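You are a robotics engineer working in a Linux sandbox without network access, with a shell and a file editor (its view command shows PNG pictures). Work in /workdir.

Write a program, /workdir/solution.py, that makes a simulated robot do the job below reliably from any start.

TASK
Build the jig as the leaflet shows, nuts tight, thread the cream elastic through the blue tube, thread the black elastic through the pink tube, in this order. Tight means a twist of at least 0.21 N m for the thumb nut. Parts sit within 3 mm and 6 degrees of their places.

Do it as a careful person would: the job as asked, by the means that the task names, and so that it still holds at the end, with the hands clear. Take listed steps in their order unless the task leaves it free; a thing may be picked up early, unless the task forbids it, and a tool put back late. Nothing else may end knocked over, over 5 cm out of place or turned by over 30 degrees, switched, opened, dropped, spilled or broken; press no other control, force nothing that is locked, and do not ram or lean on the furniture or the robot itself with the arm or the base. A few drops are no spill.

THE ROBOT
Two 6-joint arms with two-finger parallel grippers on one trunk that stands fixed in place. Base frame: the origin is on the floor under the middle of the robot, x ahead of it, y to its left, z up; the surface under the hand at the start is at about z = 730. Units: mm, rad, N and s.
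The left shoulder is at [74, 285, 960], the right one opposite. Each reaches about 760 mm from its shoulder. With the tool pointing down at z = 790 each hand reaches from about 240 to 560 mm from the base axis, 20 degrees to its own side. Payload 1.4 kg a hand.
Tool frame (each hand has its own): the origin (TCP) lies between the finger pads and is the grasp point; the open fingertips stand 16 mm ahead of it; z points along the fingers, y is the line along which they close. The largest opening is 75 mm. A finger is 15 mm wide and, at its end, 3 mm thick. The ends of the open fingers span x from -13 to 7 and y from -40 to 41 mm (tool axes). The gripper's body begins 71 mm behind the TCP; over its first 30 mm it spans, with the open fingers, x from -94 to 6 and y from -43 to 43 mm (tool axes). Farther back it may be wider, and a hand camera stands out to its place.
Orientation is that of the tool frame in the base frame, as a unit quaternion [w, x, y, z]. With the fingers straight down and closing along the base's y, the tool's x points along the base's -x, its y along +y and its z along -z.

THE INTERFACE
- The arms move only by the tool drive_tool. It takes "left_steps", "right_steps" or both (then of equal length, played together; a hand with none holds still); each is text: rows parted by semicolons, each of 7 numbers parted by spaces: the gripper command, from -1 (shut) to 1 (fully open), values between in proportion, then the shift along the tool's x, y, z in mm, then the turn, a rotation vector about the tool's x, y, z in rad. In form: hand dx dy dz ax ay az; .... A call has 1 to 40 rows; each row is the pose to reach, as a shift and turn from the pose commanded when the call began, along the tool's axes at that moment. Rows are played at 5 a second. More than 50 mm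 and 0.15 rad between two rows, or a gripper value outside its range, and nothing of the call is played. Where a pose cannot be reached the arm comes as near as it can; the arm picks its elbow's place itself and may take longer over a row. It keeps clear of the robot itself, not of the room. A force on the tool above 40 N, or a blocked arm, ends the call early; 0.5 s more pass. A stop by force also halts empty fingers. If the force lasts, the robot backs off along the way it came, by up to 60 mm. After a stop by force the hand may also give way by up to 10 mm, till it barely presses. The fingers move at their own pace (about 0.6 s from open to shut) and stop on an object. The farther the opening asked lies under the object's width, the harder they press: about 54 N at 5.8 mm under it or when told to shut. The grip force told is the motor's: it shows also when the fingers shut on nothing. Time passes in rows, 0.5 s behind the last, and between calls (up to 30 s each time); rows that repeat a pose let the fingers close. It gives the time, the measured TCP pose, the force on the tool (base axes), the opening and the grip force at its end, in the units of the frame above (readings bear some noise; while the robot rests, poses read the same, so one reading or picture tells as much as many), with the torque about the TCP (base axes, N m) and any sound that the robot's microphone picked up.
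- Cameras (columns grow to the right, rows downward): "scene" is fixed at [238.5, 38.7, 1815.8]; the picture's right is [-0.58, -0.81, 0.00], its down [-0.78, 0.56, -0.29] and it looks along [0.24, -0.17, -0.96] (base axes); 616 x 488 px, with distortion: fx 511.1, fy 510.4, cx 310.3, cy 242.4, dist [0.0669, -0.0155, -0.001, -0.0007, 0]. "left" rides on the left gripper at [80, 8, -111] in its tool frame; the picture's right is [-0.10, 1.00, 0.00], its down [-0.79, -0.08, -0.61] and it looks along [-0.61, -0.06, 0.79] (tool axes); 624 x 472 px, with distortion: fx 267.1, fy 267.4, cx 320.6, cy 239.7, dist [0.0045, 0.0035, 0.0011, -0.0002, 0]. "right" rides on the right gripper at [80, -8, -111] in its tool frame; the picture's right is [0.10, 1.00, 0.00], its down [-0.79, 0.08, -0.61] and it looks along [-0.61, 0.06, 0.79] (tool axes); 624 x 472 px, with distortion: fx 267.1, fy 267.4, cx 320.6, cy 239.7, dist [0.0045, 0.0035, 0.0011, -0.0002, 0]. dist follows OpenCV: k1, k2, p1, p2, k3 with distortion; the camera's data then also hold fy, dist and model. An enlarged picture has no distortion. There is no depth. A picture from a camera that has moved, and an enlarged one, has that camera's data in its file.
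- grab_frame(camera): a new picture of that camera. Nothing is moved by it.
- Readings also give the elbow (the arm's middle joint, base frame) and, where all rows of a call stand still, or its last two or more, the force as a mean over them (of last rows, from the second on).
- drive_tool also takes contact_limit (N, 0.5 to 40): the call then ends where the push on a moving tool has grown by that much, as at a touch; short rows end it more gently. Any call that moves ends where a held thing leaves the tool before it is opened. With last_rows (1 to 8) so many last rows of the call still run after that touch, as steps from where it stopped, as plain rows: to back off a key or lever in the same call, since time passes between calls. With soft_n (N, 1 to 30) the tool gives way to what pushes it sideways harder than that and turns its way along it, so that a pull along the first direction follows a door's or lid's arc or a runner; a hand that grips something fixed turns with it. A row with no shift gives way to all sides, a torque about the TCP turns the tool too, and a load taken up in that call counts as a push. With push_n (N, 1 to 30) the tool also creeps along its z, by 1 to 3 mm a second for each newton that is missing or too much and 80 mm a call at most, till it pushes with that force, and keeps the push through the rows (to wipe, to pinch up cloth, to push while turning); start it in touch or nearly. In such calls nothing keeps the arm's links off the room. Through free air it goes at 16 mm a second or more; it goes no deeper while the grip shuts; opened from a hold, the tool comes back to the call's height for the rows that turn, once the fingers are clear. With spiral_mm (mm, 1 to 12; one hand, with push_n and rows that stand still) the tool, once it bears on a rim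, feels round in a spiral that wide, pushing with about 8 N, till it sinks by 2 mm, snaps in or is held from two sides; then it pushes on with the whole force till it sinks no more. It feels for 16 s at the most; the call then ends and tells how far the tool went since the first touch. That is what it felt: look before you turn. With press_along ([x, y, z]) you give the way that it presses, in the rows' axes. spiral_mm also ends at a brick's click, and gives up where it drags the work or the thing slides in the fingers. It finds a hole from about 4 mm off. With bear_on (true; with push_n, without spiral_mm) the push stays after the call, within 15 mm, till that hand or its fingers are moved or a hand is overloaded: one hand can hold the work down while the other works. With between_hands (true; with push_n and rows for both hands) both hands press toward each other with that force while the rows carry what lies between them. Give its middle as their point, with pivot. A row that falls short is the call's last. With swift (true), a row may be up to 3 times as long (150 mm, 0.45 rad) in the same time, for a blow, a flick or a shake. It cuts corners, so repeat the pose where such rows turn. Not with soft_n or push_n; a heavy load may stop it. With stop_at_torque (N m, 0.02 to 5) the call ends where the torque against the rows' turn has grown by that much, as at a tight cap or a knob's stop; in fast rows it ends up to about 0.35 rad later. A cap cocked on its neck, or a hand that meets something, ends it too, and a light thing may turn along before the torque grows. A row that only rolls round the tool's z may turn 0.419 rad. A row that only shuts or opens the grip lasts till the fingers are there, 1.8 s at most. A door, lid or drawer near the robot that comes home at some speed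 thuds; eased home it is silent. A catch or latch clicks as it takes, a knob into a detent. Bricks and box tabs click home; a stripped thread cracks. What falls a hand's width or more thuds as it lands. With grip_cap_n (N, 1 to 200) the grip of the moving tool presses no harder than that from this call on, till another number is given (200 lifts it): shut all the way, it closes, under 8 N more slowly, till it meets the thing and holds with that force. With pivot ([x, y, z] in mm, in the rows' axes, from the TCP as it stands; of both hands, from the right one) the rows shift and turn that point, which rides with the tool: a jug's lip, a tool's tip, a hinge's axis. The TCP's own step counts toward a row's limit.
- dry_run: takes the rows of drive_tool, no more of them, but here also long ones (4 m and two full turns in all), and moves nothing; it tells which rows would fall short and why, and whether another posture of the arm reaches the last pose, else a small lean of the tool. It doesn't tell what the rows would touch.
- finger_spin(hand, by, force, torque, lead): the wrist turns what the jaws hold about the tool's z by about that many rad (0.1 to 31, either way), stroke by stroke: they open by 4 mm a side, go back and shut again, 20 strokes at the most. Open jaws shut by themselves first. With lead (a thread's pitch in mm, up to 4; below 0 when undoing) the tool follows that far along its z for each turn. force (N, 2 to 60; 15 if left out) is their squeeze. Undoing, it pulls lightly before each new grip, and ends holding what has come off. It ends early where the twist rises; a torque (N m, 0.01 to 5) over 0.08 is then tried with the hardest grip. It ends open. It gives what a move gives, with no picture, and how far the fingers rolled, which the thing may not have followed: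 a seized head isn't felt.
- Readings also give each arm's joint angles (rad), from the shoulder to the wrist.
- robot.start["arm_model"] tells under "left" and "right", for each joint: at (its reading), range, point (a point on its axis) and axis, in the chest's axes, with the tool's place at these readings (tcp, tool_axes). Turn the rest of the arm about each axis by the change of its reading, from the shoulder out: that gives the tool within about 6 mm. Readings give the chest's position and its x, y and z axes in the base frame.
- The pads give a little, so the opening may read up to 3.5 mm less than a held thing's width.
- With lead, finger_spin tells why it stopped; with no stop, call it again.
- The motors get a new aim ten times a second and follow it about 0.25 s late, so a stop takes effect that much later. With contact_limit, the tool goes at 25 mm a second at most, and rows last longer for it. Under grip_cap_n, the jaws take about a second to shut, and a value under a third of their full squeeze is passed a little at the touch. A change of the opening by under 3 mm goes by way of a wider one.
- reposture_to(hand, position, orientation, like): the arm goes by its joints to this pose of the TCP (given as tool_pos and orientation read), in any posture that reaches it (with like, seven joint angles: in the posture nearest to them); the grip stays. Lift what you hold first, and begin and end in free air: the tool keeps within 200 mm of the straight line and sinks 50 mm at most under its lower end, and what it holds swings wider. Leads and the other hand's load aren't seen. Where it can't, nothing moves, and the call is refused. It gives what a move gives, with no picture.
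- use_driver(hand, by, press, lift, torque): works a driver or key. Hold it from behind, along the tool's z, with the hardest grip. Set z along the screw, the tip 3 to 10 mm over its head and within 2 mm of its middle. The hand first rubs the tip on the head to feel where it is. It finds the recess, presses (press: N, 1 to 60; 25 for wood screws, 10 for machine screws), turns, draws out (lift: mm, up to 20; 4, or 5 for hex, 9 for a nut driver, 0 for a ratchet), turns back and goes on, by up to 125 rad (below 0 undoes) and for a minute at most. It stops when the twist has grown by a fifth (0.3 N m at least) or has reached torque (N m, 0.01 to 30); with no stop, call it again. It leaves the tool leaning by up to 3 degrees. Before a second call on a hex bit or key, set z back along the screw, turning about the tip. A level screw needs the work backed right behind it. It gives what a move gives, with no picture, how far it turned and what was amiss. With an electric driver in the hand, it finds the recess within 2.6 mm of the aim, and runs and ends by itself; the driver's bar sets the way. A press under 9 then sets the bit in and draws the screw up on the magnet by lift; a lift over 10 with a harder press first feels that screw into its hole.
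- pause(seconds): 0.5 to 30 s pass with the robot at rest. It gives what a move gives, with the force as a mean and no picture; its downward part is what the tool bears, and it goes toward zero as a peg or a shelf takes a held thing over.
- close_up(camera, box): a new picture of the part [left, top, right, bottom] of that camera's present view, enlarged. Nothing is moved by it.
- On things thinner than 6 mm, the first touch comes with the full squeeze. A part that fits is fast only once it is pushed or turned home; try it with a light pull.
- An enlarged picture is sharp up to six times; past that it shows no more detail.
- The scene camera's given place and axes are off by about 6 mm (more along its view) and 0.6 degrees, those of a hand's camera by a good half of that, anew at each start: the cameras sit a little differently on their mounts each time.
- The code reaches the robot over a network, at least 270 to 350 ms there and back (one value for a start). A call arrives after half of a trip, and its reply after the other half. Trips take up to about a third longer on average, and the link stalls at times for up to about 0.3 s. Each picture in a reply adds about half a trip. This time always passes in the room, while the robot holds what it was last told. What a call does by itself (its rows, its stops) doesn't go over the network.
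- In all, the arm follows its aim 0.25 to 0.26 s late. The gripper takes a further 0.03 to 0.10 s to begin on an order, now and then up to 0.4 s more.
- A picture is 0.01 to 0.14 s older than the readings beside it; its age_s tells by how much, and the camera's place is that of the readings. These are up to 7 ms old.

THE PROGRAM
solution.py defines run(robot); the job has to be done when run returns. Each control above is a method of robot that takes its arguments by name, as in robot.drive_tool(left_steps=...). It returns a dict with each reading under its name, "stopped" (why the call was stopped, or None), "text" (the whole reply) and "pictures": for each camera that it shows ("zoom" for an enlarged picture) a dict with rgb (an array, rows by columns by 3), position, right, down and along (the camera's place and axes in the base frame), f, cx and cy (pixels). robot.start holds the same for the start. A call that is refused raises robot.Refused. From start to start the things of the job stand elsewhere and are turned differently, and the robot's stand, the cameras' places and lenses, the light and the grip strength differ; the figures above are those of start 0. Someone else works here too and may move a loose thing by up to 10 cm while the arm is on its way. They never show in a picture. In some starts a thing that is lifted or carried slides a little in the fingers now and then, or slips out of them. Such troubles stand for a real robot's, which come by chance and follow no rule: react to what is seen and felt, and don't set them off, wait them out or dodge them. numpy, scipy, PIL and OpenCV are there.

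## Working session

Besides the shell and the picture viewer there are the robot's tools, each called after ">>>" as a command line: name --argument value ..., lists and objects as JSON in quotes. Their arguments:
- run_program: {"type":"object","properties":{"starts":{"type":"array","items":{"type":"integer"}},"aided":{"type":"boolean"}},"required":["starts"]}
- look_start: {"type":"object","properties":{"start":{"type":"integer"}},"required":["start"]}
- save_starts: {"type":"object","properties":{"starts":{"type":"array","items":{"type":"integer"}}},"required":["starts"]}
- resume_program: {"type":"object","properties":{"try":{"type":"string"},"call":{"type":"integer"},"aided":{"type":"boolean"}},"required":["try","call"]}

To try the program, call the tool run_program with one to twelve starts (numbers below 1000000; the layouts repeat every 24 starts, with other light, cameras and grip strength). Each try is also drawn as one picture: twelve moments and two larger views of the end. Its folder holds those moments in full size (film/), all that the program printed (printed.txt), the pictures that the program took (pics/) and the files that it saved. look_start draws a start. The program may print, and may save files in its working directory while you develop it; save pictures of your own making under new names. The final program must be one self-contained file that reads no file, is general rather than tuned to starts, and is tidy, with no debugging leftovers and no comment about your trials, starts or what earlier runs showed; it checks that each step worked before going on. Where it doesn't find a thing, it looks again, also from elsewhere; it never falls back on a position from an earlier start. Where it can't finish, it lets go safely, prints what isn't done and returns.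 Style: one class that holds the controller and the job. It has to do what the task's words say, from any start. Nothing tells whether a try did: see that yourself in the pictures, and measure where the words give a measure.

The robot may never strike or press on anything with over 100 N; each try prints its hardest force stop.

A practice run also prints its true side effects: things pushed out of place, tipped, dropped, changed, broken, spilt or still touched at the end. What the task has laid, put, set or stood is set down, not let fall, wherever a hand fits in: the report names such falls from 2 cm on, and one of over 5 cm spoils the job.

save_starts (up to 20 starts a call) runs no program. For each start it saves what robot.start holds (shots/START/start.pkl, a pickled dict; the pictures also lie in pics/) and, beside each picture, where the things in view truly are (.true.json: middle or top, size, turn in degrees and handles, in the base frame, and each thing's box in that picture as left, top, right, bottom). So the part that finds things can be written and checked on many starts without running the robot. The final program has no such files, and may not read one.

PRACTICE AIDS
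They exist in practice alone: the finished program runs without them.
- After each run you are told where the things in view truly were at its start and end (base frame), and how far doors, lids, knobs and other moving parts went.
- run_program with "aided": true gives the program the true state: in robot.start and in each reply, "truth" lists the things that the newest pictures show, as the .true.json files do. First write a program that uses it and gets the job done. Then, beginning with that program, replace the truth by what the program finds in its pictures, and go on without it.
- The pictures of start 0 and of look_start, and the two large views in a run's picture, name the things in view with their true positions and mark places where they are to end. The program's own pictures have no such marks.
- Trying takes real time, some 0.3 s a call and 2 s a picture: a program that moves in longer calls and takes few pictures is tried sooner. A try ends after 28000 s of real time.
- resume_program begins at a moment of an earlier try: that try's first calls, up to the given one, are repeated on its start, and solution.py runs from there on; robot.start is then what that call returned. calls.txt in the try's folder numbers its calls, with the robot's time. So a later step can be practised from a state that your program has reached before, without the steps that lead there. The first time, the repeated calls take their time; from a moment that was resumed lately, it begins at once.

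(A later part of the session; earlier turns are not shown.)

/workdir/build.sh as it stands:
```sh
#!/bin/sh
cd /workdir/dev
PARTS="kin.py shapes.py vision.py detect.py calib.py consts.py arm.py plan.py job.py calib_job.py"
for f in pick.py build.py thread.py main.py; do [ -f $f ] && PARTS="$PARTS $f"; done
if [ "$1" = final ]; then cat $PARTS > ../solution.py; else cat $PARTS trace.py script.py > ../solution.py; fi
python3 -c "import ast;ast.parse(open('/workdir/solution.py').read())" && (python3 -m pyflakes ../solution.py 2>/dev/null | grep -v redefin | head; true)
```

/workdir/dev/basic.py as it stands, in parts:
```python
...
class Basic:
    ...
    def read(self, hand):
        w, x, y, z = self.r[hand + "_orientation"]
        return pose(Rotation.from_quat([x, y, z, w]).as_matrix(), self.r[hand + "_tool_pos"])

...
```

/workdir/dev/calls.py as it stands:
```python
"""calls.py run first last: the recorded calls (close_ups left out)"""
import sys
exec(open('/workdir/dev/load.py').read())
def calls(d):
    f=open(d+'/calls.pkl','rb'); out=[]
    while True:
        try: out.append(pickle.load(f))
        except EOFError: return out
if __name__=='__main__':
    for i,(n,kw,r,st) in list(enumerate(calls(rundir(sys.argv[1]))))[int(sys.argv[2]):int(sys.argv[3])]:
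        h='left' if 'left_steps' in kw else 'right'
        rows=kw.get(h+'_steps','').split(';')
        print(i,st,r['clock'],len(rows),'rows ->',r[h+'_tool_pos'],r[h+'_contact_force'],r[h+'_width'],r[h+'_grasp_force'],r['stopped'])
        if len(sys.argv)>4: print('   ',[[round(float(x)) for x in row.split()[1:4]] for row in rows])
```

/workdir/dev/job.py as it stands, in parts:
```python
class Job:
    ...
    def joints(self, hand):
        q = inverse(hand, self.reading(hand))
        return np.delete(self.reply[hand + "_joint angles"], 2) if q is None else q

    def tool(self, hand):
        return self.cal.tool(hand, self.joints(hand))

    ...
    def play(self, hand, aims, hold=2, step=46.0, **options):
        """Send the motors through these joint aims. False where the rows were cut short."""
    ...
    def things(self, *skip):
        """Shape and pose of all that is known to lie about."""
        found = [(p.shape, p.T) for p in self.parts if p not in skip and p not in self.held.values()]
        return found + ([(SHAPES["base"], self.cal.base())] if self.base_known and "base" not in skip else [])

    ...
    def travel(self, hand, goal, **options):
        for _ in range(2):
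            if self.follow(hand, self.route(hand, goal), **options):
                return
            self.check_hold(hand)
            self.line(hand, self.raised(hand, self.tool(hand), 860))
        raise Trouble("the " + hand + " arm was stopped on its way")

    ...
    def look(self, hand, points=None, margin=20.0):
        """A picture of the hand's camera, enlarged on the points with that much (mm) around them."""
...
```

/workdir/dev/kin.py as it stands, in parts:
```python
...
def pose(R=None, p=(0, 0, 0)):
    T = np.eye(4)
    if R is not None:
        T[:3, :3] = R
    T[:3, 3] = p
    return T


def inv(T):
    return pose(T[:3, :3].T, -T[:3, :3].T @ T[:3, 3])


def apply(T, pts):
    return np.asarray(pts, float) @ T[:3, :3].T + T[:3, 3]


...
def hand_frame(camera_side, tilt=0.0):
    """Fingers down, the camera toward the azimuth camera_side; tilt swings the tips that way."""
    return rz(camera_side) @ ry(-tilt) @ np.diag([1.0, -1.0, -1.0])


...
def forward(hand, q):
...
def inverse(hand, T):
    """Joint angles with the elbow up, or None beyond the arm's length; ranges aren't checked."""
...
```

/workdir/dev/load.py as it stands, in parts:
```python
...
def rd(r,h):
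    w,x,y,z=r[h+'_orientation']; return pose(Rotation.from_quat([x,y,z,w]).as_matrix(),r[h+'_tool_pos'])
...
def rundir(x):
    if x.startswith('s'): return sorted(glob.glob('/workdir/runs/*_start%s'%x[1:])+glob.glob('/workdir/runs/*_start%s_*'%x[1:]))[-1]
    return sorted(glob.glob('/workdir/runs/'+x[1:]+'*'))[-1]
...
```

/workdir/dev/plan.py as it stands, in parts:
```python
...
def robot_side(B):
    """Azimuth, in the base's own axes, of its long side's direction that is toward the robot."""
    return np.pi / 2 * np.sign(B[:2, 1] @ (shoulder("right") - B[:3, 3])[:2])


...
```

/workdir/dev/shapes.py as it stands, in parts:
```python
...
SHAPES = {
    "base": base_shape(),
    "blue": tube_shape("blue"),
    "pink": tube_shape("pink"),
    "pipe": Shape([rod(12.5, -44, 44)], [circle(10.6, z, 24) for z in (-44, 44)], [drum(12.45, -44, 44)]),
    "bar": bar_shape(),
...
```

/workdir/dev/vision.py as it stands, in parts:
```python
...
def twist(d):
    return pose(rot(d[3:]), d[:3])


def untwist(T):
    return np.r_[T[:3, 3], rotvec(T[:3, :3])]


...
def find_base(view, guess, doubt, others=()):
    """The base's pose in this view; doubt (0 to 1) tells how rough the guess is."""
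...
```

```bash
cd /workdir; cat > tmp/a.py <<'E'
__name__='x'
exec(open('/workdir/dev/calls.py').read())
cs=calls(rundir('r019'))
J=lambda r:np.delete(r['right_joint angles'],2)
f=lambda v:' '.join('%4.0f'%x if abs(x)>0.4 else '   .' for x in v*1e3)
for i in range(15,31):
    n,kw,r,st=cs[i]; p=cs[i-1][2]
    T0=rd(p,'right'); q0=inverse('right',T0); q1=inverse('right',rd(r,'right'))
    row=np.array(kw['right_steps'].split(';')[-1].split(),float)[1:]
    qc=inverse('right',T0@twist(row))
    print('%2d %-6s'%(i,st[0]),f(qc-q0),' |',f(J(r)-J(p)),' |',f(q1-J(r)), r['right_moment'])
d=np.array([inverse('right',rd(r,'right'))-J(r) for n,kw,r,st in cs])
print(d.mean(0)*1e3,d.std(0)*1e3)
d=np.array([untwist(inv(forward('right',J(r)))@rd(r,'right')) for n,kw,r,st in cs])
print(d.mean(0)*[1,1,1,1e3,1e3,1e3],d.std(0)*[1,1,1,1e3,1e3,1e3])
print(cs[20][2]['right_orientation'],cs[20][2]['right_joint angles'],cs[20][2]['right_tool_pos'])
E
python3 tmp/a.py
```

```text
15 settle    .    8    .   29  -28    .  |    .   12    .   14   -7    5  |    1    .   -1    .   -1   -1 [-0.01, -0.02, 0.03]
16 settle    .    .   -8    .  -10  -24  |    .    .   -7    3  -11  -11  |    0    .    .   -1    1    . [-0.03, -0.03, 0.01]
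17 settle    .    .   -4    .    .   22  |    2    .    .    .    .    7  |   -1    1   -2    2    .    . [-0.01, -0.02, 0.03]
18 settle    .    .    .  -24    .    6  |   -2    5  -11   -2    .    6  |    .   -2    2   -3    .   -1 [-0.01, -0.03, 0.02]
19 settle    .    .    .   26    .    7  |    .    .    .    2   -3    7  |    .   -2    2   -2   -1    . [-0.01, -0.03, 0.02]
20 settle    .    .    .    7    .  -29  |    .    .    .   14    .   -9  |    1    1   -1    1    .    1 [-0.04, -0.04, 0.03]
21 settle    .    .    .  -26    .   -8  |    2    .    .  -19    .   -9  |   -1    .    .    .   -1   -1 [0.02, 0.01, -0.02]
22 settle    .    .    .   25    .   -5  |   -2    .    .   10    .   -2  |    .    2   -3    2    1    2 [-0.01, -0.01, -0.04]
23 settle    .    .    .  -22    .   20  |    .    .   -2   -1    .    2  |    1    .    3   -3    1   -1 [-0.02, 0.01, -0.02]
24 settle    .    .    .    .   -5  -22  |    .    .    .   -2   -4   -2  |    .    1    0    1    .    2 [-0.04, -0.03, -0.05]
25 settle    .    .    .   22   -0   22  |    2    .    .    2    .    2  |   -1    2   -1    2    1    1 [0.0, -0.01, 0.03]
26 settle    .    .    .    3    .    4  |    .    2    .   14    .    .  |    .    1   -1    .    1    1 [-0.04, -0.01, 0.02]
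27 settle    .    .    .  -28    .  -20  |    .    .    .  -16    .   -2  |    .   -1    1    .    .    2 [-0.04, 0.0, -0.01]
28 settle    .    .    .    .   18    .  |    .    .   -1    .    2    .  |   -2   -1    1    .    1    . [-0.01, 0.01, -0.01]
29 dip       .   30    2   -1    .    .  |   -2   11    .   -5    .   -3  |    1   -3    3   -1    1    2 [0.0, -0.05, -0.05]
30 dip       .   21    1   -1    .    .  |    .    6  -13   10    .    .  |    .    1    1    2    .    . [-0.06, -0.02, -0.05]
[-0.02 -0.01 -0.07 -0.09  0.01 -0.03] [0.73 1.15 1.54 1.67 0.86 1.03]
[-0.01  0.02 -0.02 -0.03  0.08 -0.02] [0.26 0.28 0.29 1.31 1.05 0.95]
[-0.014, -0.058, 0.998, 0.017] [0.433, 0.827, 0.0, 1.143, 1.185, 1.529, 0.316] [431.0, -105.4, 859.9]
```

```bash
cd /workdir; cp dev/script.py dev/script_main.py; cat > dev/script.py <<'E'

RESUME = "016_start9/state_243.pkl"


def script(job, resumed):
    h = "right"
    base = job.cal.base()
    job.travel(h, base @ pose(hand_frame(robot_side(base)), [34.5, 0, 150]))
    rng = np.random.default_rng(0)
    aim0 = job.aim[h].copy()
    f = lambda v: " ".join("%5.1f" % x for x in v * 1e3)
    for name, back, rows in (("all1", [25, -55, -40, 50, 45, 50], 1), ("all3", [25, -55, -40, 50, 45, 50], 3), ("big1", [40, -80, -60, 100, 90, 100], 1),
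                             ("wrist1", [0, 0, 0, 60, 60, 0], 1), ("wrist2", [0, 0, 0, 60, 60, 0], 2), ("wristbig", [0, 0, 0, 90, 90, 0], 1)):
        back, res, tips, cams = np.array(back) / 1e3, [], [], []
        for i in range(8):
            d = rng.uniform(-0.005, 0.005, 6) * (back != 0)
            aim = aim0 + d
            job.play(h, [aim + back, aim + back] + [aim + back * (1 - (k + 1) / rows) for k in range(rows)], hold=2)
            res.append(job.joints(h) - aim)
            tips.append(forward(h, job.joints(h))[:3, 3] - forward(h, aim)[:3, 3])
            v = job.look(h, apply(base, SHAPES["base"].corners), 0)
            fit = find_base(v, base, 0.05, job.things("base"))
            cams.append((inv(fit.T) @ v.tool)[:3, 3] - (inv(base) @ job.cal.tool(h, aim))[:3, 3])
        print(name, "mean", f(np.mean(res[1:], 0)), "std", f(np.std(res[1:], 0)), "tip std", np.std(tips[1:], 0).round(2), "cam std", np.std(cams[1:], 0).round(2))
E
./build.sh
```

```text
(no output)
```

>>> resume_program --try "016_start9" --call 243

```text
start 9: the program ran to its end; ended at 643 s after 97 calls; force stops 0; side effects: none; picture: runs/020_start9/film.png
truly, at the start (base frame, mm): jig base middle [541.0, -177.0, 782.0], turned 92.0 degrees; bunched blue tube middle [586.0, -386.0, 754.0], turned 31.0 degrees; guide pipe middle [621.0, -288.0, 774.0], turned 103.0 degrees; clamp bar middle [389.0, -423.0, 736.0], turned -167.0 degrees; bunched pink tube middle [365.0, -208.0, 754.0], turned -152.0 degrees; guide pipe middle [436.0, -277.0, 774.0], turned -64.0 degrees; clamp bar middle [619.0, -501.0, 736.0], turned 108.0 degrees; thumb nut middle [534.0, -304.0, 738.0], turned -19.0 degrees; thumb nut middle [390.0, -144.0, 738.0], turned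 98.0 degrees; cream elastic middle [432.0, 257.0, 732.0]; blue tube top [586.0, -386.0, 754.0], turned 31.0 degrees; black elastic middle [533.0, 224.0, 732.0]; pink tube top [365.0, -208.0, 754.0], turned -152.0 degrees; bodkin middle [434.0, 119.0, 743.0], turned -80.0 degrees; bodkin middle [565.0, 88.0, 732.0], turned -68.0 degrees
truly, at the end (base frame, mm): jig base middle [433.0, -139.0, 782.0], turned 95.0 degrees; bunched blue tube middle [478.0, -133.0, 788.0], turned -175.0 degrees; guide pipe middle [388.0, -141.0, 788.0], turned 5.0 degrees; clamp bar middle [430.0, -104.0, 806.0], turned -86.0 degrees; bunched pink tube middle [388.0, -141.0, 788.0], turned 5.0 degrees; guide pipe middle [478.0, -133.0, 788.0], turned 5.0 degrees; clamp bar middle [437.0, -173.0, 806.0], turned 95.0 degrees; thumb nut middle [534.0, -304.0, 738.0], turned -19.0 degrees; thumb nut middle [461.0, -364.0, 738.0], turned 28.0 degrees; cream elastic middle [432.0, 257.0, 732.0]; blue tube top [478.0, -133.0, 788.0], turned -175.0 degrees; black elastic middle [533.0, 224.0, 732.0]; pink tube top [388.0, -141.0, 788.0], turned 5.0 degrees; bodkin middle [434.0, 119.0, 743.0], turned -80.0 degrees; bodkin middle [565.0, 88.0, 732.0], turned -68.0 degrees; leaflet middle [787.0, -108.0, 863.0], turned -100.0 degrees
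```

```bash
cd /workdir; grep -E "mean|Error" runs/020_start9/log.txt | cut -c1-230
```

```text
all1 mean   4.5 -18.3  -8.5   4.6  10.0  11.4 std   1.3   4.5   8.0   4.5   0.8   1.7 tip std [0.8 0.7 0.7] cam std [0.7 0.6 0.9]
all3 mean   4.1 -19.9  -6.6   5.0   9.9  11.7 std   1.7   3.5   6.4   4.6   1.9   1.6 tip std [0.6 0.6 0.9] cam std [0.7 0.5 1.1]
big1 mean   2.2 -17.8   1.0  -0.1  10.4  12.1 std   2.1   4.7   8.6   5.6   1.9   1.2 tip std [0.6 1.1 0.6] cam std [0.9 0.5 0.5]
wrist1 mean   4.1  -9.4  -6.9  14.7   9.5   8.6 std   2.2   1.2   1.8   3.9   2.5   0.9 tip std [0.4 0.8 0.1] cam std [0.9 0.4 0.4]
wrist2 mean   0.8  -7.7  -6.2  11.5   9.9   7.1 std   0.7   1.0   1.9   4.2   2.3   0.4 tip std [0.6 0.6 0.3] cam std [0.7 0.7 0.4]
wristbig mean   0.1  -5.6  -3.3  10.0  11.7   5.5 std   1.0   0.7   1.2   4.2   1.1   1.3 tip std [1.  0.5 0.2] cam std [0.4 1.  0.3]
```

```bash
cd /workdir && ls dev && wc -l dev/*.py && cat build.sh
```

```text
arm.py
basic.py
build.py
calib.py
calib_job.py
calls.py
consts.py
crop.py
detect.py
e1.py
e2.py
e3.py
e4.py
e5.py
e6.py
evaldet.py
job.py
kin.py
load.py
main.py
mont.py
pick.py
plan.py
script.py
script_main.py
shapes.py
show.py
trace.py
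vision.py
    69 dev/arm.py
    81 dev/basic.py
   236 dev/build.py
    79 dev/calib.py
   138 dev/calib_job.py
    14 dev/calls.py
    12 dev/consts.py
     9 dev/crop.py
   145 dev/detect.py
    22 dev/e1.py
    31 dev/e2.py
    32 dev/e3.py
    34 dev/e4.py
    31 dev/e5.py
    37 dev/e6.py
    19 dev/evaldet.py
   281 dev/job.py
   109 dev/kin.py
    32 dev/load.py
    30 dev/main.py
     9 dev/mont.py
   319 dev/pick.py
    66 dev/plan.py
    24 dev/script.py
    10 dev/script_main.py
   207 dev/shapes.py
    17 dev/show.py
   141 dev/trace.py
   267 dev/vision.py
  2501 total
#!/bin/sh
cd /workdir/dev
PARTS="kin.py shapes.py vision.py detect.py calib.py consts.py arm.py plan.py job.py calib_job.py"
for f in pick.py build.py thread.py main.py; do [ -f $f ] && PARTS="$PARTS $f"; done
if [ "$1" = final ]; then cat $PARTS > ../solution.py; else cat $PARTS trace.py script.py > ../solution.py; fi
python3 -c "import ast;ast.parse(open('/workdir/solution.py').read())" && (python3 -m pyflakes ../solution.py 2>/dev/null | grep -v redefin | head; true)
```

```bash
cd /workdir && cat dev/kin.py dev/shapes.py dev/consts.py dev/arm.py
```

```text
import numpy as np
import cv2
from scipy.spatial import cKDTree
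from scipy.spatial.transform import Rotation

TABLE = 730.0
UP = np.array([0.0, 0.0, 1.0])
SIDE = {"right": 1.0, "left": -1.0}
JOINT_LO = np.array([-2.583, -1.535, 0.035, -1.535, 0.035, -2.059])
JOINT_HI = np.array([3.019, 2.059, 3.054, 1.535, 3.106, 2.059])
TOOL_AT_ZERO = np.array([[0.0, 0.0, 1.0], [0.0, 1.0, 0.0], [-1.0, 0.0, 0.0]])
UPPER, FORE, FORE_BEND = 264.0, np.hypot(245.0, 60.0), np.arctan2(60.0, 245.0)
WRIST_TO_TCP = np.array([44.0, 0.0, 166.3])


def unit(v):
    v = np.asarray(v, float)
    return v / np.linalg.norm(v)


def rot(v):
    return cv2.Rodrigues(np.asarray(v, float))[0]


def rotvec(R):
    return Rotation.from_matrix(R).as_rotvec()


def rx(a):
    c, s = np.cos(a), np.sin(a)
    return np.array([[1, 0, 0], [0, c, -s], [0, s, c]])


def ry(a):
    c, s = np.cos(a), np.sin(a)
    return np.array([[c, 0, s], [0, 1, 0], [-s, 0, c]])


def rz(a):
    c, s = np.cos(a), np.sin(a)
    return np.array([[c, -s, 0], [s, c, 0], [0, 0, 1]])


def pose(R=None, p=(0, 0, 0)):
    T = np.eye(4)
    if R is not None:
        T[:3, :3] = R
    T[:3, 3] = p
    return T


def inv(T):
    return pose(T[:3, :3].T, -T[:3, :3].T @ T[:3, 3])


def apply(T, pts):
    return np.asarray(pts, float) @ T[:3, :3].T + T[:3, 3]


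def wrap(a, period=2 * np.pi):
    return (a + period / 2) % period - period / 2


def heading(a):
    return np.array([np.cos(a), np.sin(a), 0.0])


def hand_frame(camera_side, tilt=0.0):
    """Fingers down, the camera toward the azimuth camera_side; tilt swings the tips that way."""
    return rz(camera_side) @ ry(-tilt) @ np.diag([1.0, -1.0, -1.0])


def shoulder(hand):
    return np.array([60.0, -300.0 * SIDE[hand], 960.0])


def forward(hand, q):
    s = SIDE[hand]
    fore, pitch = q[1] + q[2] - np.pi / 2 - FORE_BEND, q[1] + q[2] + q[3] - np.pi / 2
    out = 20 + UPPER * np.sin(q[1]) + FORE * np.cos(fore) + 74 * np.cos(pitch)
    high = UPPER * np.cos(q[1]) - FORE * np.sin(fore) - 74 * np.sin(pitch)
    yaw = rz(s * q[0])
    R = yaw @ ry(pitch) @ rz(-s * (q[4] - np.pi / 2)) @ rx(s * q[5]) @ TOOL_AT_ZERO
    return pose(R, shoulder(hand) + yaw @ [out, 0, high] + R @ WRIST_TO_TCP)


def inverse(hand, T):
    """Joint angles with the elbow up, or None beyond the arm's length; ranges aren't checked."""
    s = SIDE[hand]
    w = T[:3, 3] - T[:3, :3] @ WRIST_TO_TCP - shoulder(hand)
    yaw = np.arctan2(w[1], w[0])
    M = rz(-yaw) @ T[:3, :3] @ TOOL_AT_ZERO.T
    pitch, swing = np.arctan2(-M[2, 0], M[0, 0]), np.arcsin(np.clip(M[1, 0], -1, 1))
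    roll = np.arctan2(-M[1, 2], M[1, 1])
    out, high = np.hypot(w[0], w[1]) - 20 - 74 * np.cos(pitch), w[2] + 74 * np.sin(pitch)
    d = np.hypot(out, high)
    if not 60 < d < UPPER + FORE:
        return None
    q2 = np.arctan2(out, high) - np.arccos((UPPER ** 2 + d * d - FORE ** 2) / (2 * UPPER * d))
    q3 = np.arccos((d * d - UPPER ** 2 - FORE ** 2) / (2 * UPPER * FORE)) + FORE_BEND
    return np.array([s * yaw, q2, q3, pitch + np.pi / 2 - q2 - q3, np.pi / 2 - s * swing, s * roll])


def slack(hand, T):
    """How far (rad) the nearest joint stays from its end; below zero the pose is out of reach."""
    q = inverse(hand, T)
    if q is None:
        return -1.0
    return min((q - JOINT_LO).min(), (JOINT_HI - q).min(), q[2] - FORE_BEND - 0.2)


# ---------------------------------------------------------------- the parts' shapes

def segment(a, b, n):
    """n samples along an edge, as rows of point and direction."""
    a, b = np.array(a, float), np.array(b, float)
    t = (np.arange(n) + 0.5) / n * 0.9 + 0.05
    return np.hstack([a + t[:, None] * (b - a), np.tile(unit(b - a), (n, 1))])


def circle(r, z, n, x=0.0):
    a = np.arange(n) * 2 * np.pi / n
    c, s, o = np.cos(a), np.sin(a), np.zeros(n)
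    return np.stack([x + r * c, r * s, o + z, -s, c, o], 1)


def drum(r, z0, z1, x=0.0):
    return np.vstack([circle(r, z, 32, x)[:, :3] for z in (z0, z1)])


def box(a, b):
    return False, np.minimum(a, b).astype(float), np.maximum(a, b).astype(float)


def rod(r, z0, z1, x=0.0):
    return True, np.array([x - r, -r, z0], float), np.array([x + r, r, z1], float)


def surface(is_round, lo, hi, gap=4.0):
    """Points all over a solid."""
    steps = [np.linspace(a, b, int((b - a) / gap) + 2) for a, b in zip(lo, hi)]
    if is_round:
        r, x = (hi[0] - lo[0]) / 2, (hi[0] + lo[0]) / 2
        rings = [(r, z) for z in steps[2]] + [(k, z) for z in (lo[2], hi[2]) for k in np.arange(1, r, gap)]
        return np.vstack([circle(k, z, int(1.6 * k) + 4, x)[:, :3] for k, z in rings])
    grid = np.stack(np.meshgrid(*steps), -1).reshape(-1, 3)
    return grid[((grid == lo) | (grid == hi)).any(1)]


class Shape:
    """solids give occlusion and clearance; lines (creases, rims) and convex hulls give edges."""

    def __init__(self, solids, lines=(), hulls=(), colour=None, spacing=3.0):
        self.solids, self.hulls, self.colour, self.spacing = solids, hulls, colour, spacing
        self.lines = np.vstack(lines) if len(lines) else np.zeros((0, 6))
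        self.corners = np.vstack([self.lines[:, :3], *hulls])
        self.radius = max(np.linalg.norm(np.maximum(-lo, hi)) for _, lo, hi in solids)
        self.cloud = np.vstack([surface(*solid) for solid in solids])
        self.cloud = self.cloud[self.distance(self.cloud) > -0.1]
        self.cloud = self.cloud[np.unique(np.rint(self.cloud / 3), axis=0, return_index=True)[1]]

    def outline(self, eye):
        """Samples of the hulls' silhouettes as seen from eye, running clockwise in a picture."""
        found = [np.zeros((0, 6))]
        for points in self.hulls:
            ahead = unit(points.mean(0) - eye)
            right = unit(np.cross(np.eye(3)[np.argmin(np.abs(ahead))], ahead))
            d = (points - eye) @ np.array([right, np.cross(ahead, right), ahead]).T
            flat = (1000 * d[:, :2] / np.maximum(d[:, 2:], 1.0)).astype(np.float32)
            ring = points[cv2.convexHull(flat, returnPoints=False)[:, 0]]
            step = np.roll(ring, -1, 0) - ring
            size = np.linalg.norm(step, axis=1)
            ends = np.cumsum(size)
            s = np.arange(self.spacing / 2, ends[-1], self.spacing)
            i = np.searchsorted(ends, s)
            along = step[i] / size[i, None]
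            found.append(np.hstack([ring[i] + along * (s - ends[i] + size[i])[:, None], along]))
        return np.vstack(found)

    def hides(self, points, eye, shrink):
        """Which points lie behind the solids, seen from eye."""
        ray = eye - points
        ray = np.where(np.abs(ray) < 1e-6, 1e-6, ray)
        hidden = np.zeros(len(points), bool)
        for is_round, lo, hi in self.solids:
            a, b = (lo + shrink - points) / ray, (hi - shrink - points) / ray
            enter, leave = np.minimum(a, b).max(1), np.maximum(a, b).min(1)
            if is_round:
                o, d = points[:, :2] - (lo + hi)[:2] / 2, ray[:, :2]
                dd, od = (d * d).sum(1), (o * d).sum(1)
                root = od * od - dd * ((o * o).sum(1) - ((hi[0] - lo[0]) / 2 - shrink) ** 2)
                half = np.sqrt(np.maximum(root, 0))
                enter, leave = np.maximum(enter, (-od - half) / dd), np.minimum(leave, (-od + half) / dd)
            hidden |= (enter < leave) & (leave > 0) & (enter < 1)
        return hidden

    def distance(self, points):
        """Signed distance of the points from the solids."""
        best = np.full(len(points), np.inf)
        for is_round, lo, hi in self.solids:
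            off = np.abs(points - (lo + hi) / 2)
            if is_round:
                d = np.stack([np.hypot(off[:, 0], off[:, 1]) - (hi[0] - lo[0]) / 2,
                              off[:, 2] - (hi[2] - lo[2]) / 2], 1)
            else:
                d = off - (hi - lo) / 2
            best = np.minimum(best, np.linalg.norm(np.maximum(d, 0), axis=1) + np.minimum(d.max(1), 0))
        return best


AXIS_Z, LANE_Y, STUD_X, STUD_TOP = 58.0, 45.0, 34.5, 104.0
RAIL_IN, RAIL_OUT = 26.0, 43.0


def base_shape():
    """The jig base: origin under its middle, x along the pipes, the FRONT label toward -y."""
    solids = [box((-65, -80, 0), (65, 80, 20)), box((-43, -70, 0), (43, 70, 35.5)),
              box((-43, -27.3, 0), (43, 27.3, 44))]
    lines, hulls = [], []
    arc = np.linspace(-1.35, 1.35, 8)
    for s in (-1, 1):
        solids += [box((-43, s * 62.8, 0), (43, s * 70, 44)), box((s * 26, -70, 0), (s * 43, 70, 45.3)),
                   box((s * 26, -32.4, 0), (s * 43, 32.4, 58)), rod(4, 0, STUD_TOP, s * STUD_X)]
        hulls.append(np.vstack([drum(3.9, 60, STUD_TOP - 0.8, s * STUD_X), drum(3.2, 61, STUD_TOP, s * STUD_X)]))
        for z in (0.3, 10, 19.8):
            lines += [segment((s * 65, -80, z), (s * 65, 80, z), 20), segment((-65, s * 80, z), (65, s * 80, z), 16)]
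        lines += [segment((s * 43, -70, 20), (s * 43, 70, 20), 10), segment((-43, s * 70, 20), (43, s * 70, 20), 6)]
        lines += [segment((-26, s * y, 44), (26, s * y, 44), 8) for y in (27.3, 62.9, 70)]
        lines += [segment((s * x, -32.4, 58), (s * x, 32.4, 58), 16) for x in (26.1, 42.9)]
        for t in (-1, 1):
            solids.append(box((s * 26, t * 57.8, 0), (s * 43, t * 70, 58)))
            lines.append(segment((s * 65, t * 80, 0), (s * 65, t * 80, 20), 4))
            lines += [segment((s * 26, t * y, 58), (s * 43, t * y, 58), 4) for y in (32.4, 57.8, 70)]
            for x in (26.1, 42.9):
                lines += [segment((s * x, t * 70, 20), (s * x, t * 70, 58), 6),
                          segment((s * x, t * 57.8, 58), (s * x, t * 70, 58), 3),
                          np.stack([0 * arc + s * x, t * LANE_Y + 12.7 * np.sin(arc), 58 - 12.7 * np.cos(arc),
                                    0 * arc, np.cos(arc), np.sin(arc)], 1)]
    return Shape(solids, lines, hulls)


def bar_shape():
    lines = []
    for s in (-1, 1):
        lines.append(circle(4.6, s * 6, 32))
        for t in (-1, 1):
            lines += [segment((-62.5, s * 7.8, t * 5.8), (62.5, s * 7.8, t * 5.8), 28),
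                      segment((s * 62.3, -8, t * 5.8), (s * 62.3, 8, t * 5.8), 6)]
    signs = np.array([(x, y, z) for x in (-1, 1) for y in (-1, 1) for z in (-1, 1)])
    hull = np.vstack([signs * ([62.1, 7.6, 5.6] + 0.4 * e) for e in np.eye(3)])
    return Shape([box((-62.5, -8, -6), (62.5, 8, 6))], lines, [hull])


def tube_shape(colour):
    return Shape([rod(22, -24, 24)], [circle(14, z, 36) for z in (-24, 24)],
                 [np.vstack([drum(21.5, -21, 21), drum(18, -24, 24)])], colour)


def bodkin_shape(colour):
    """The point is toward +x."""
    sections = [(-75, 3, 1.5), (-73, 4, 2.5), (62, 4, 2.5), (75, 1.0, 1.0)]
    hull = [(x, s * w * a, t * h * b) for x, w, h in sections for s in (-1, 1) for t in (-1, 1)
            for a, b in ((1, 0.55), (0.72, 1))]
    return Shape([box((-75, -4, -2.5), (75, 4, 2.5))], hulls=[np.array(hull)], colour=colour, spacing=2.0)


SHAPES = {
    "base": base_shape(),
    "blue": tube_shape("blue"),
    "pink": tube_shape("pink"),
    "pipe": Shape([rod(12.5, -44, 44)], [circle(10.6, z, 24) for z in (-44, 44)], [drum(12.45, -44, 44)]),
    "bar": bar_shape(),
    "nut": Shape([rod(15, -2, 8), rod(8.5, -8, 0)],
                 [circle(r, z, 24) for r, z in ((4.15, 8), (4.15, -8), (8.3, -7.9), (8.5, -2.1))],
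                 [np.vstack([drum(14.75, -1.3, 7.2), drum(14, -2, 8)])], "yellow", spacing=2.0),
    "red": bodkin_shape("red"),
    "yellow": bodkin_shape("yellow"),
}

# A finger in slices along the tool's z: z, its back edge's x, its thickness.
FINGER = np.array([(16, -6, 3), (0, -20, 7.5), (-22, -42, 15), (-36, -60, 23), (-48, -94, 27), (-65, -94, 27)], float)


HAND = Shape([box((-94, -45, -92), (7, 45, -60)), rod(31, -140, -88, -44), rod(45, -205, -135, -44),
              box((-20, -15, -130), (80, 15, -118)), box((73, -20, -135), (101, 20, -107))])


def hand_distance(points, opening):
    """Signed distance from the gripper and its camera, for points in the tool's frame."""
    x, y, z = points.T
    back, thick = (np.interp(-z, -FINGER[:, 0], FINGER[:, i]) for i in (1, 2))
    out = np.abs(y) - opening / 2
    d = np.stack([np.maximum(x - 7, 0.7 * (back - x)), np.maximum(-out, 0.93 * (out - thick)),
                  np.maximum(z - 16, -65 - z)], 1)
    return np.minimum(np.linalg.norm(np.maximum(d, 0), axis=1) + np.minimum(d.max(1), 0), HAND.distance(points))


def hand_corners(opening):
    """The gripper's outermost points."""
    fingers = [(x, s * (opening / 2 + y), z) for z, back, thick in FINGER
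               for x in (back, 7) for y in (0, thick) for s in (-1, 1)]
    body = [(x, y, z) for x in (-94, 7) for y in (-45, 45) for z in (-60, -92)]
    wrist = [(x, y, z) for x in (-80, -8) for y in (-36, 36) for z in (-135, -205)]
    camera = [(87 + x, y, z - 121) for x, z in ((15, 2), (-2, 15), (2, -15), (-15, -2)) for y in (-20, 20)]
    return np.array(fingers + body + wrist + camera)


def gripper_hulls(opening):
    """Convex pieces of the gripper that its own camera sees."""
    pieces = [[(x, y, z) for x in (-94, 8) for y in (-45, 45) for z in (-62, -92)],
              [(x, y, z) for x in (-74, -10) for y in (-32, 32) for z in (-85, -135)]]
    for s in (-1, 1):
        for pair in zip(FINGER, FINGER[1:]):
            pieces.append([(x, s * (opening / 2 + y), z) for z, back, thick in pair
                           for x in (back, 7) for y in (0, thick)])
    return [np.array(p, float) for p in pieces]


KIT = {"blue": 1, "pink": 1, "pipe": 2, "bar": 2, "nut": 2}
NAMES = {"blue": "blue tube", "pink": "pink tube", "pipe": "guide pipe", "bar": "clamp bar", "nut": "thumb nut",
         "red": "cream elastic's bodkin", "yellow": "black elastic's bodkin"}
GRIPPED = {"blue": 44, "pink": 44, "pipe": 25, "bar": 12, "nut": 16, "red": 4, "yellow": 4}
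SCAN = {"right": [(0.45, 270, 990, 0.03), (0.45, 400, 1000, -0.3), (-0.2, 400, 1000, -0.3), (-0.45, 280, 990, 0.03)],
        "left": [(0.0, 280, 990, 0.0), (-0.3, 400, 990, -0.35), (-0.65, 300, 990, 0.0)]}
CALIBRATION = {"right": [(180, -45, 0, 320), (100, -10, -0.45, 300), (100, 25, -0.35, 300), (180, -22, 0, 300),
                         (260, -10, 0.45, 300), (260, 25, 0.35, 300)],
               "left": [(180, -40, 0, 330), (130, -25, -0.5, 320), (230, -25, 0.5, 320), (180, -15, 0, 300)]}
TUBE_LEAN = 0.22


# ---------------------------------------------------------------- the controller and the job

BAND = np.array([[-6, -24, -13, -11, -8, -10], [5, 13, 13, 11, 8, 10]]) / 1e3
JUMP = np.array([2.5, 4.0, 3.5, 2.5, 2.5, 2.5]) / 1e3
OTHER = {"right": "left", "left": "right"}
GRID = np.stack(np.meshgrid(np.arange(120, 860, 5.0), np.arange(-800, 400, 5.0), [TABLE], indexing="ij"), -1)[:, :, 0]


class Trouble(Exception):
    """A step didn't work out."""


class Part:
    """A loose part: its kind, its pose as last seen, and its place in the jig once it sits there."""

    def __init__(self, kind, T):
        self.kind, self.shape, self.T, self.seat = kind, SHAPES[kind], T, None

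    @property
    def upright(self):
        return abs(self.T[2, 2]) > 0.7

    def points(self, T=None):
        return apply(self.T if T is None else T, self.shape.cloud)


def moved(T, shift):
    return pose(T[:3, :3], T[:3, 3] + shift)


def between(A, B, t):
    return pose(A[:3, :3] @ rot(t * rotvec(A[:3, :3].T @ B[:3, :3])), A[:3, 3] + t * (B[:3, 3] - A[:3, 3]))


def gap(A, B):
    """Distance and angle between two poses."""
    cos = (np.trace(A[:3, :3].T @ B[:3, :3]) - 1) / 2
    return np.linalg.norm(A[:3, 3] - B[:3, 3]), np.arccos(np.clip(cos, -1, 1))


def straight(A, B, step=20.0):
    """Poses on the way from A (left out) to B."""
    far, turn = gap(A, B)
    n = int(max(far / step, turn / 0.12)) + 1
    return [between(A, B, (i + 1) / n) for i in range(n)]


def azimuth(v):
    return np.arctan2(v[1], v[0])


def bearing(hand, point):
    """Azimuth and level distance of a point from the hand's shoulder."""
    v = (point - shoulder(hand))[:2]
    return azimuth(v), np.linalg.norm(v)


def post(hand, outward, reach, height, tilt=0.0):
    """A pose in the arm's own plane, the camera toward the robot; outward is away from the other arm."""
    a = -SIDE[hand] * outward
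    return pose(hand_frame(a + np.pi, tilt), shoulder(hand) * [1, 1, 0] + reach * heading(a) + height * UP)


def look_pose(hand, target, side, tilt, distance, lean=0.0):
    """A pose from which the camera sees the target well clear of the fingers."""
    R = hand_frame(side, tilt) @ rx(lean)
    return pose(R, target - R @ ([80, -8 * SIDE[hand], -111] + distance * unit([-0.225, 0.02 * SIDE[hand], 1.087])))
```

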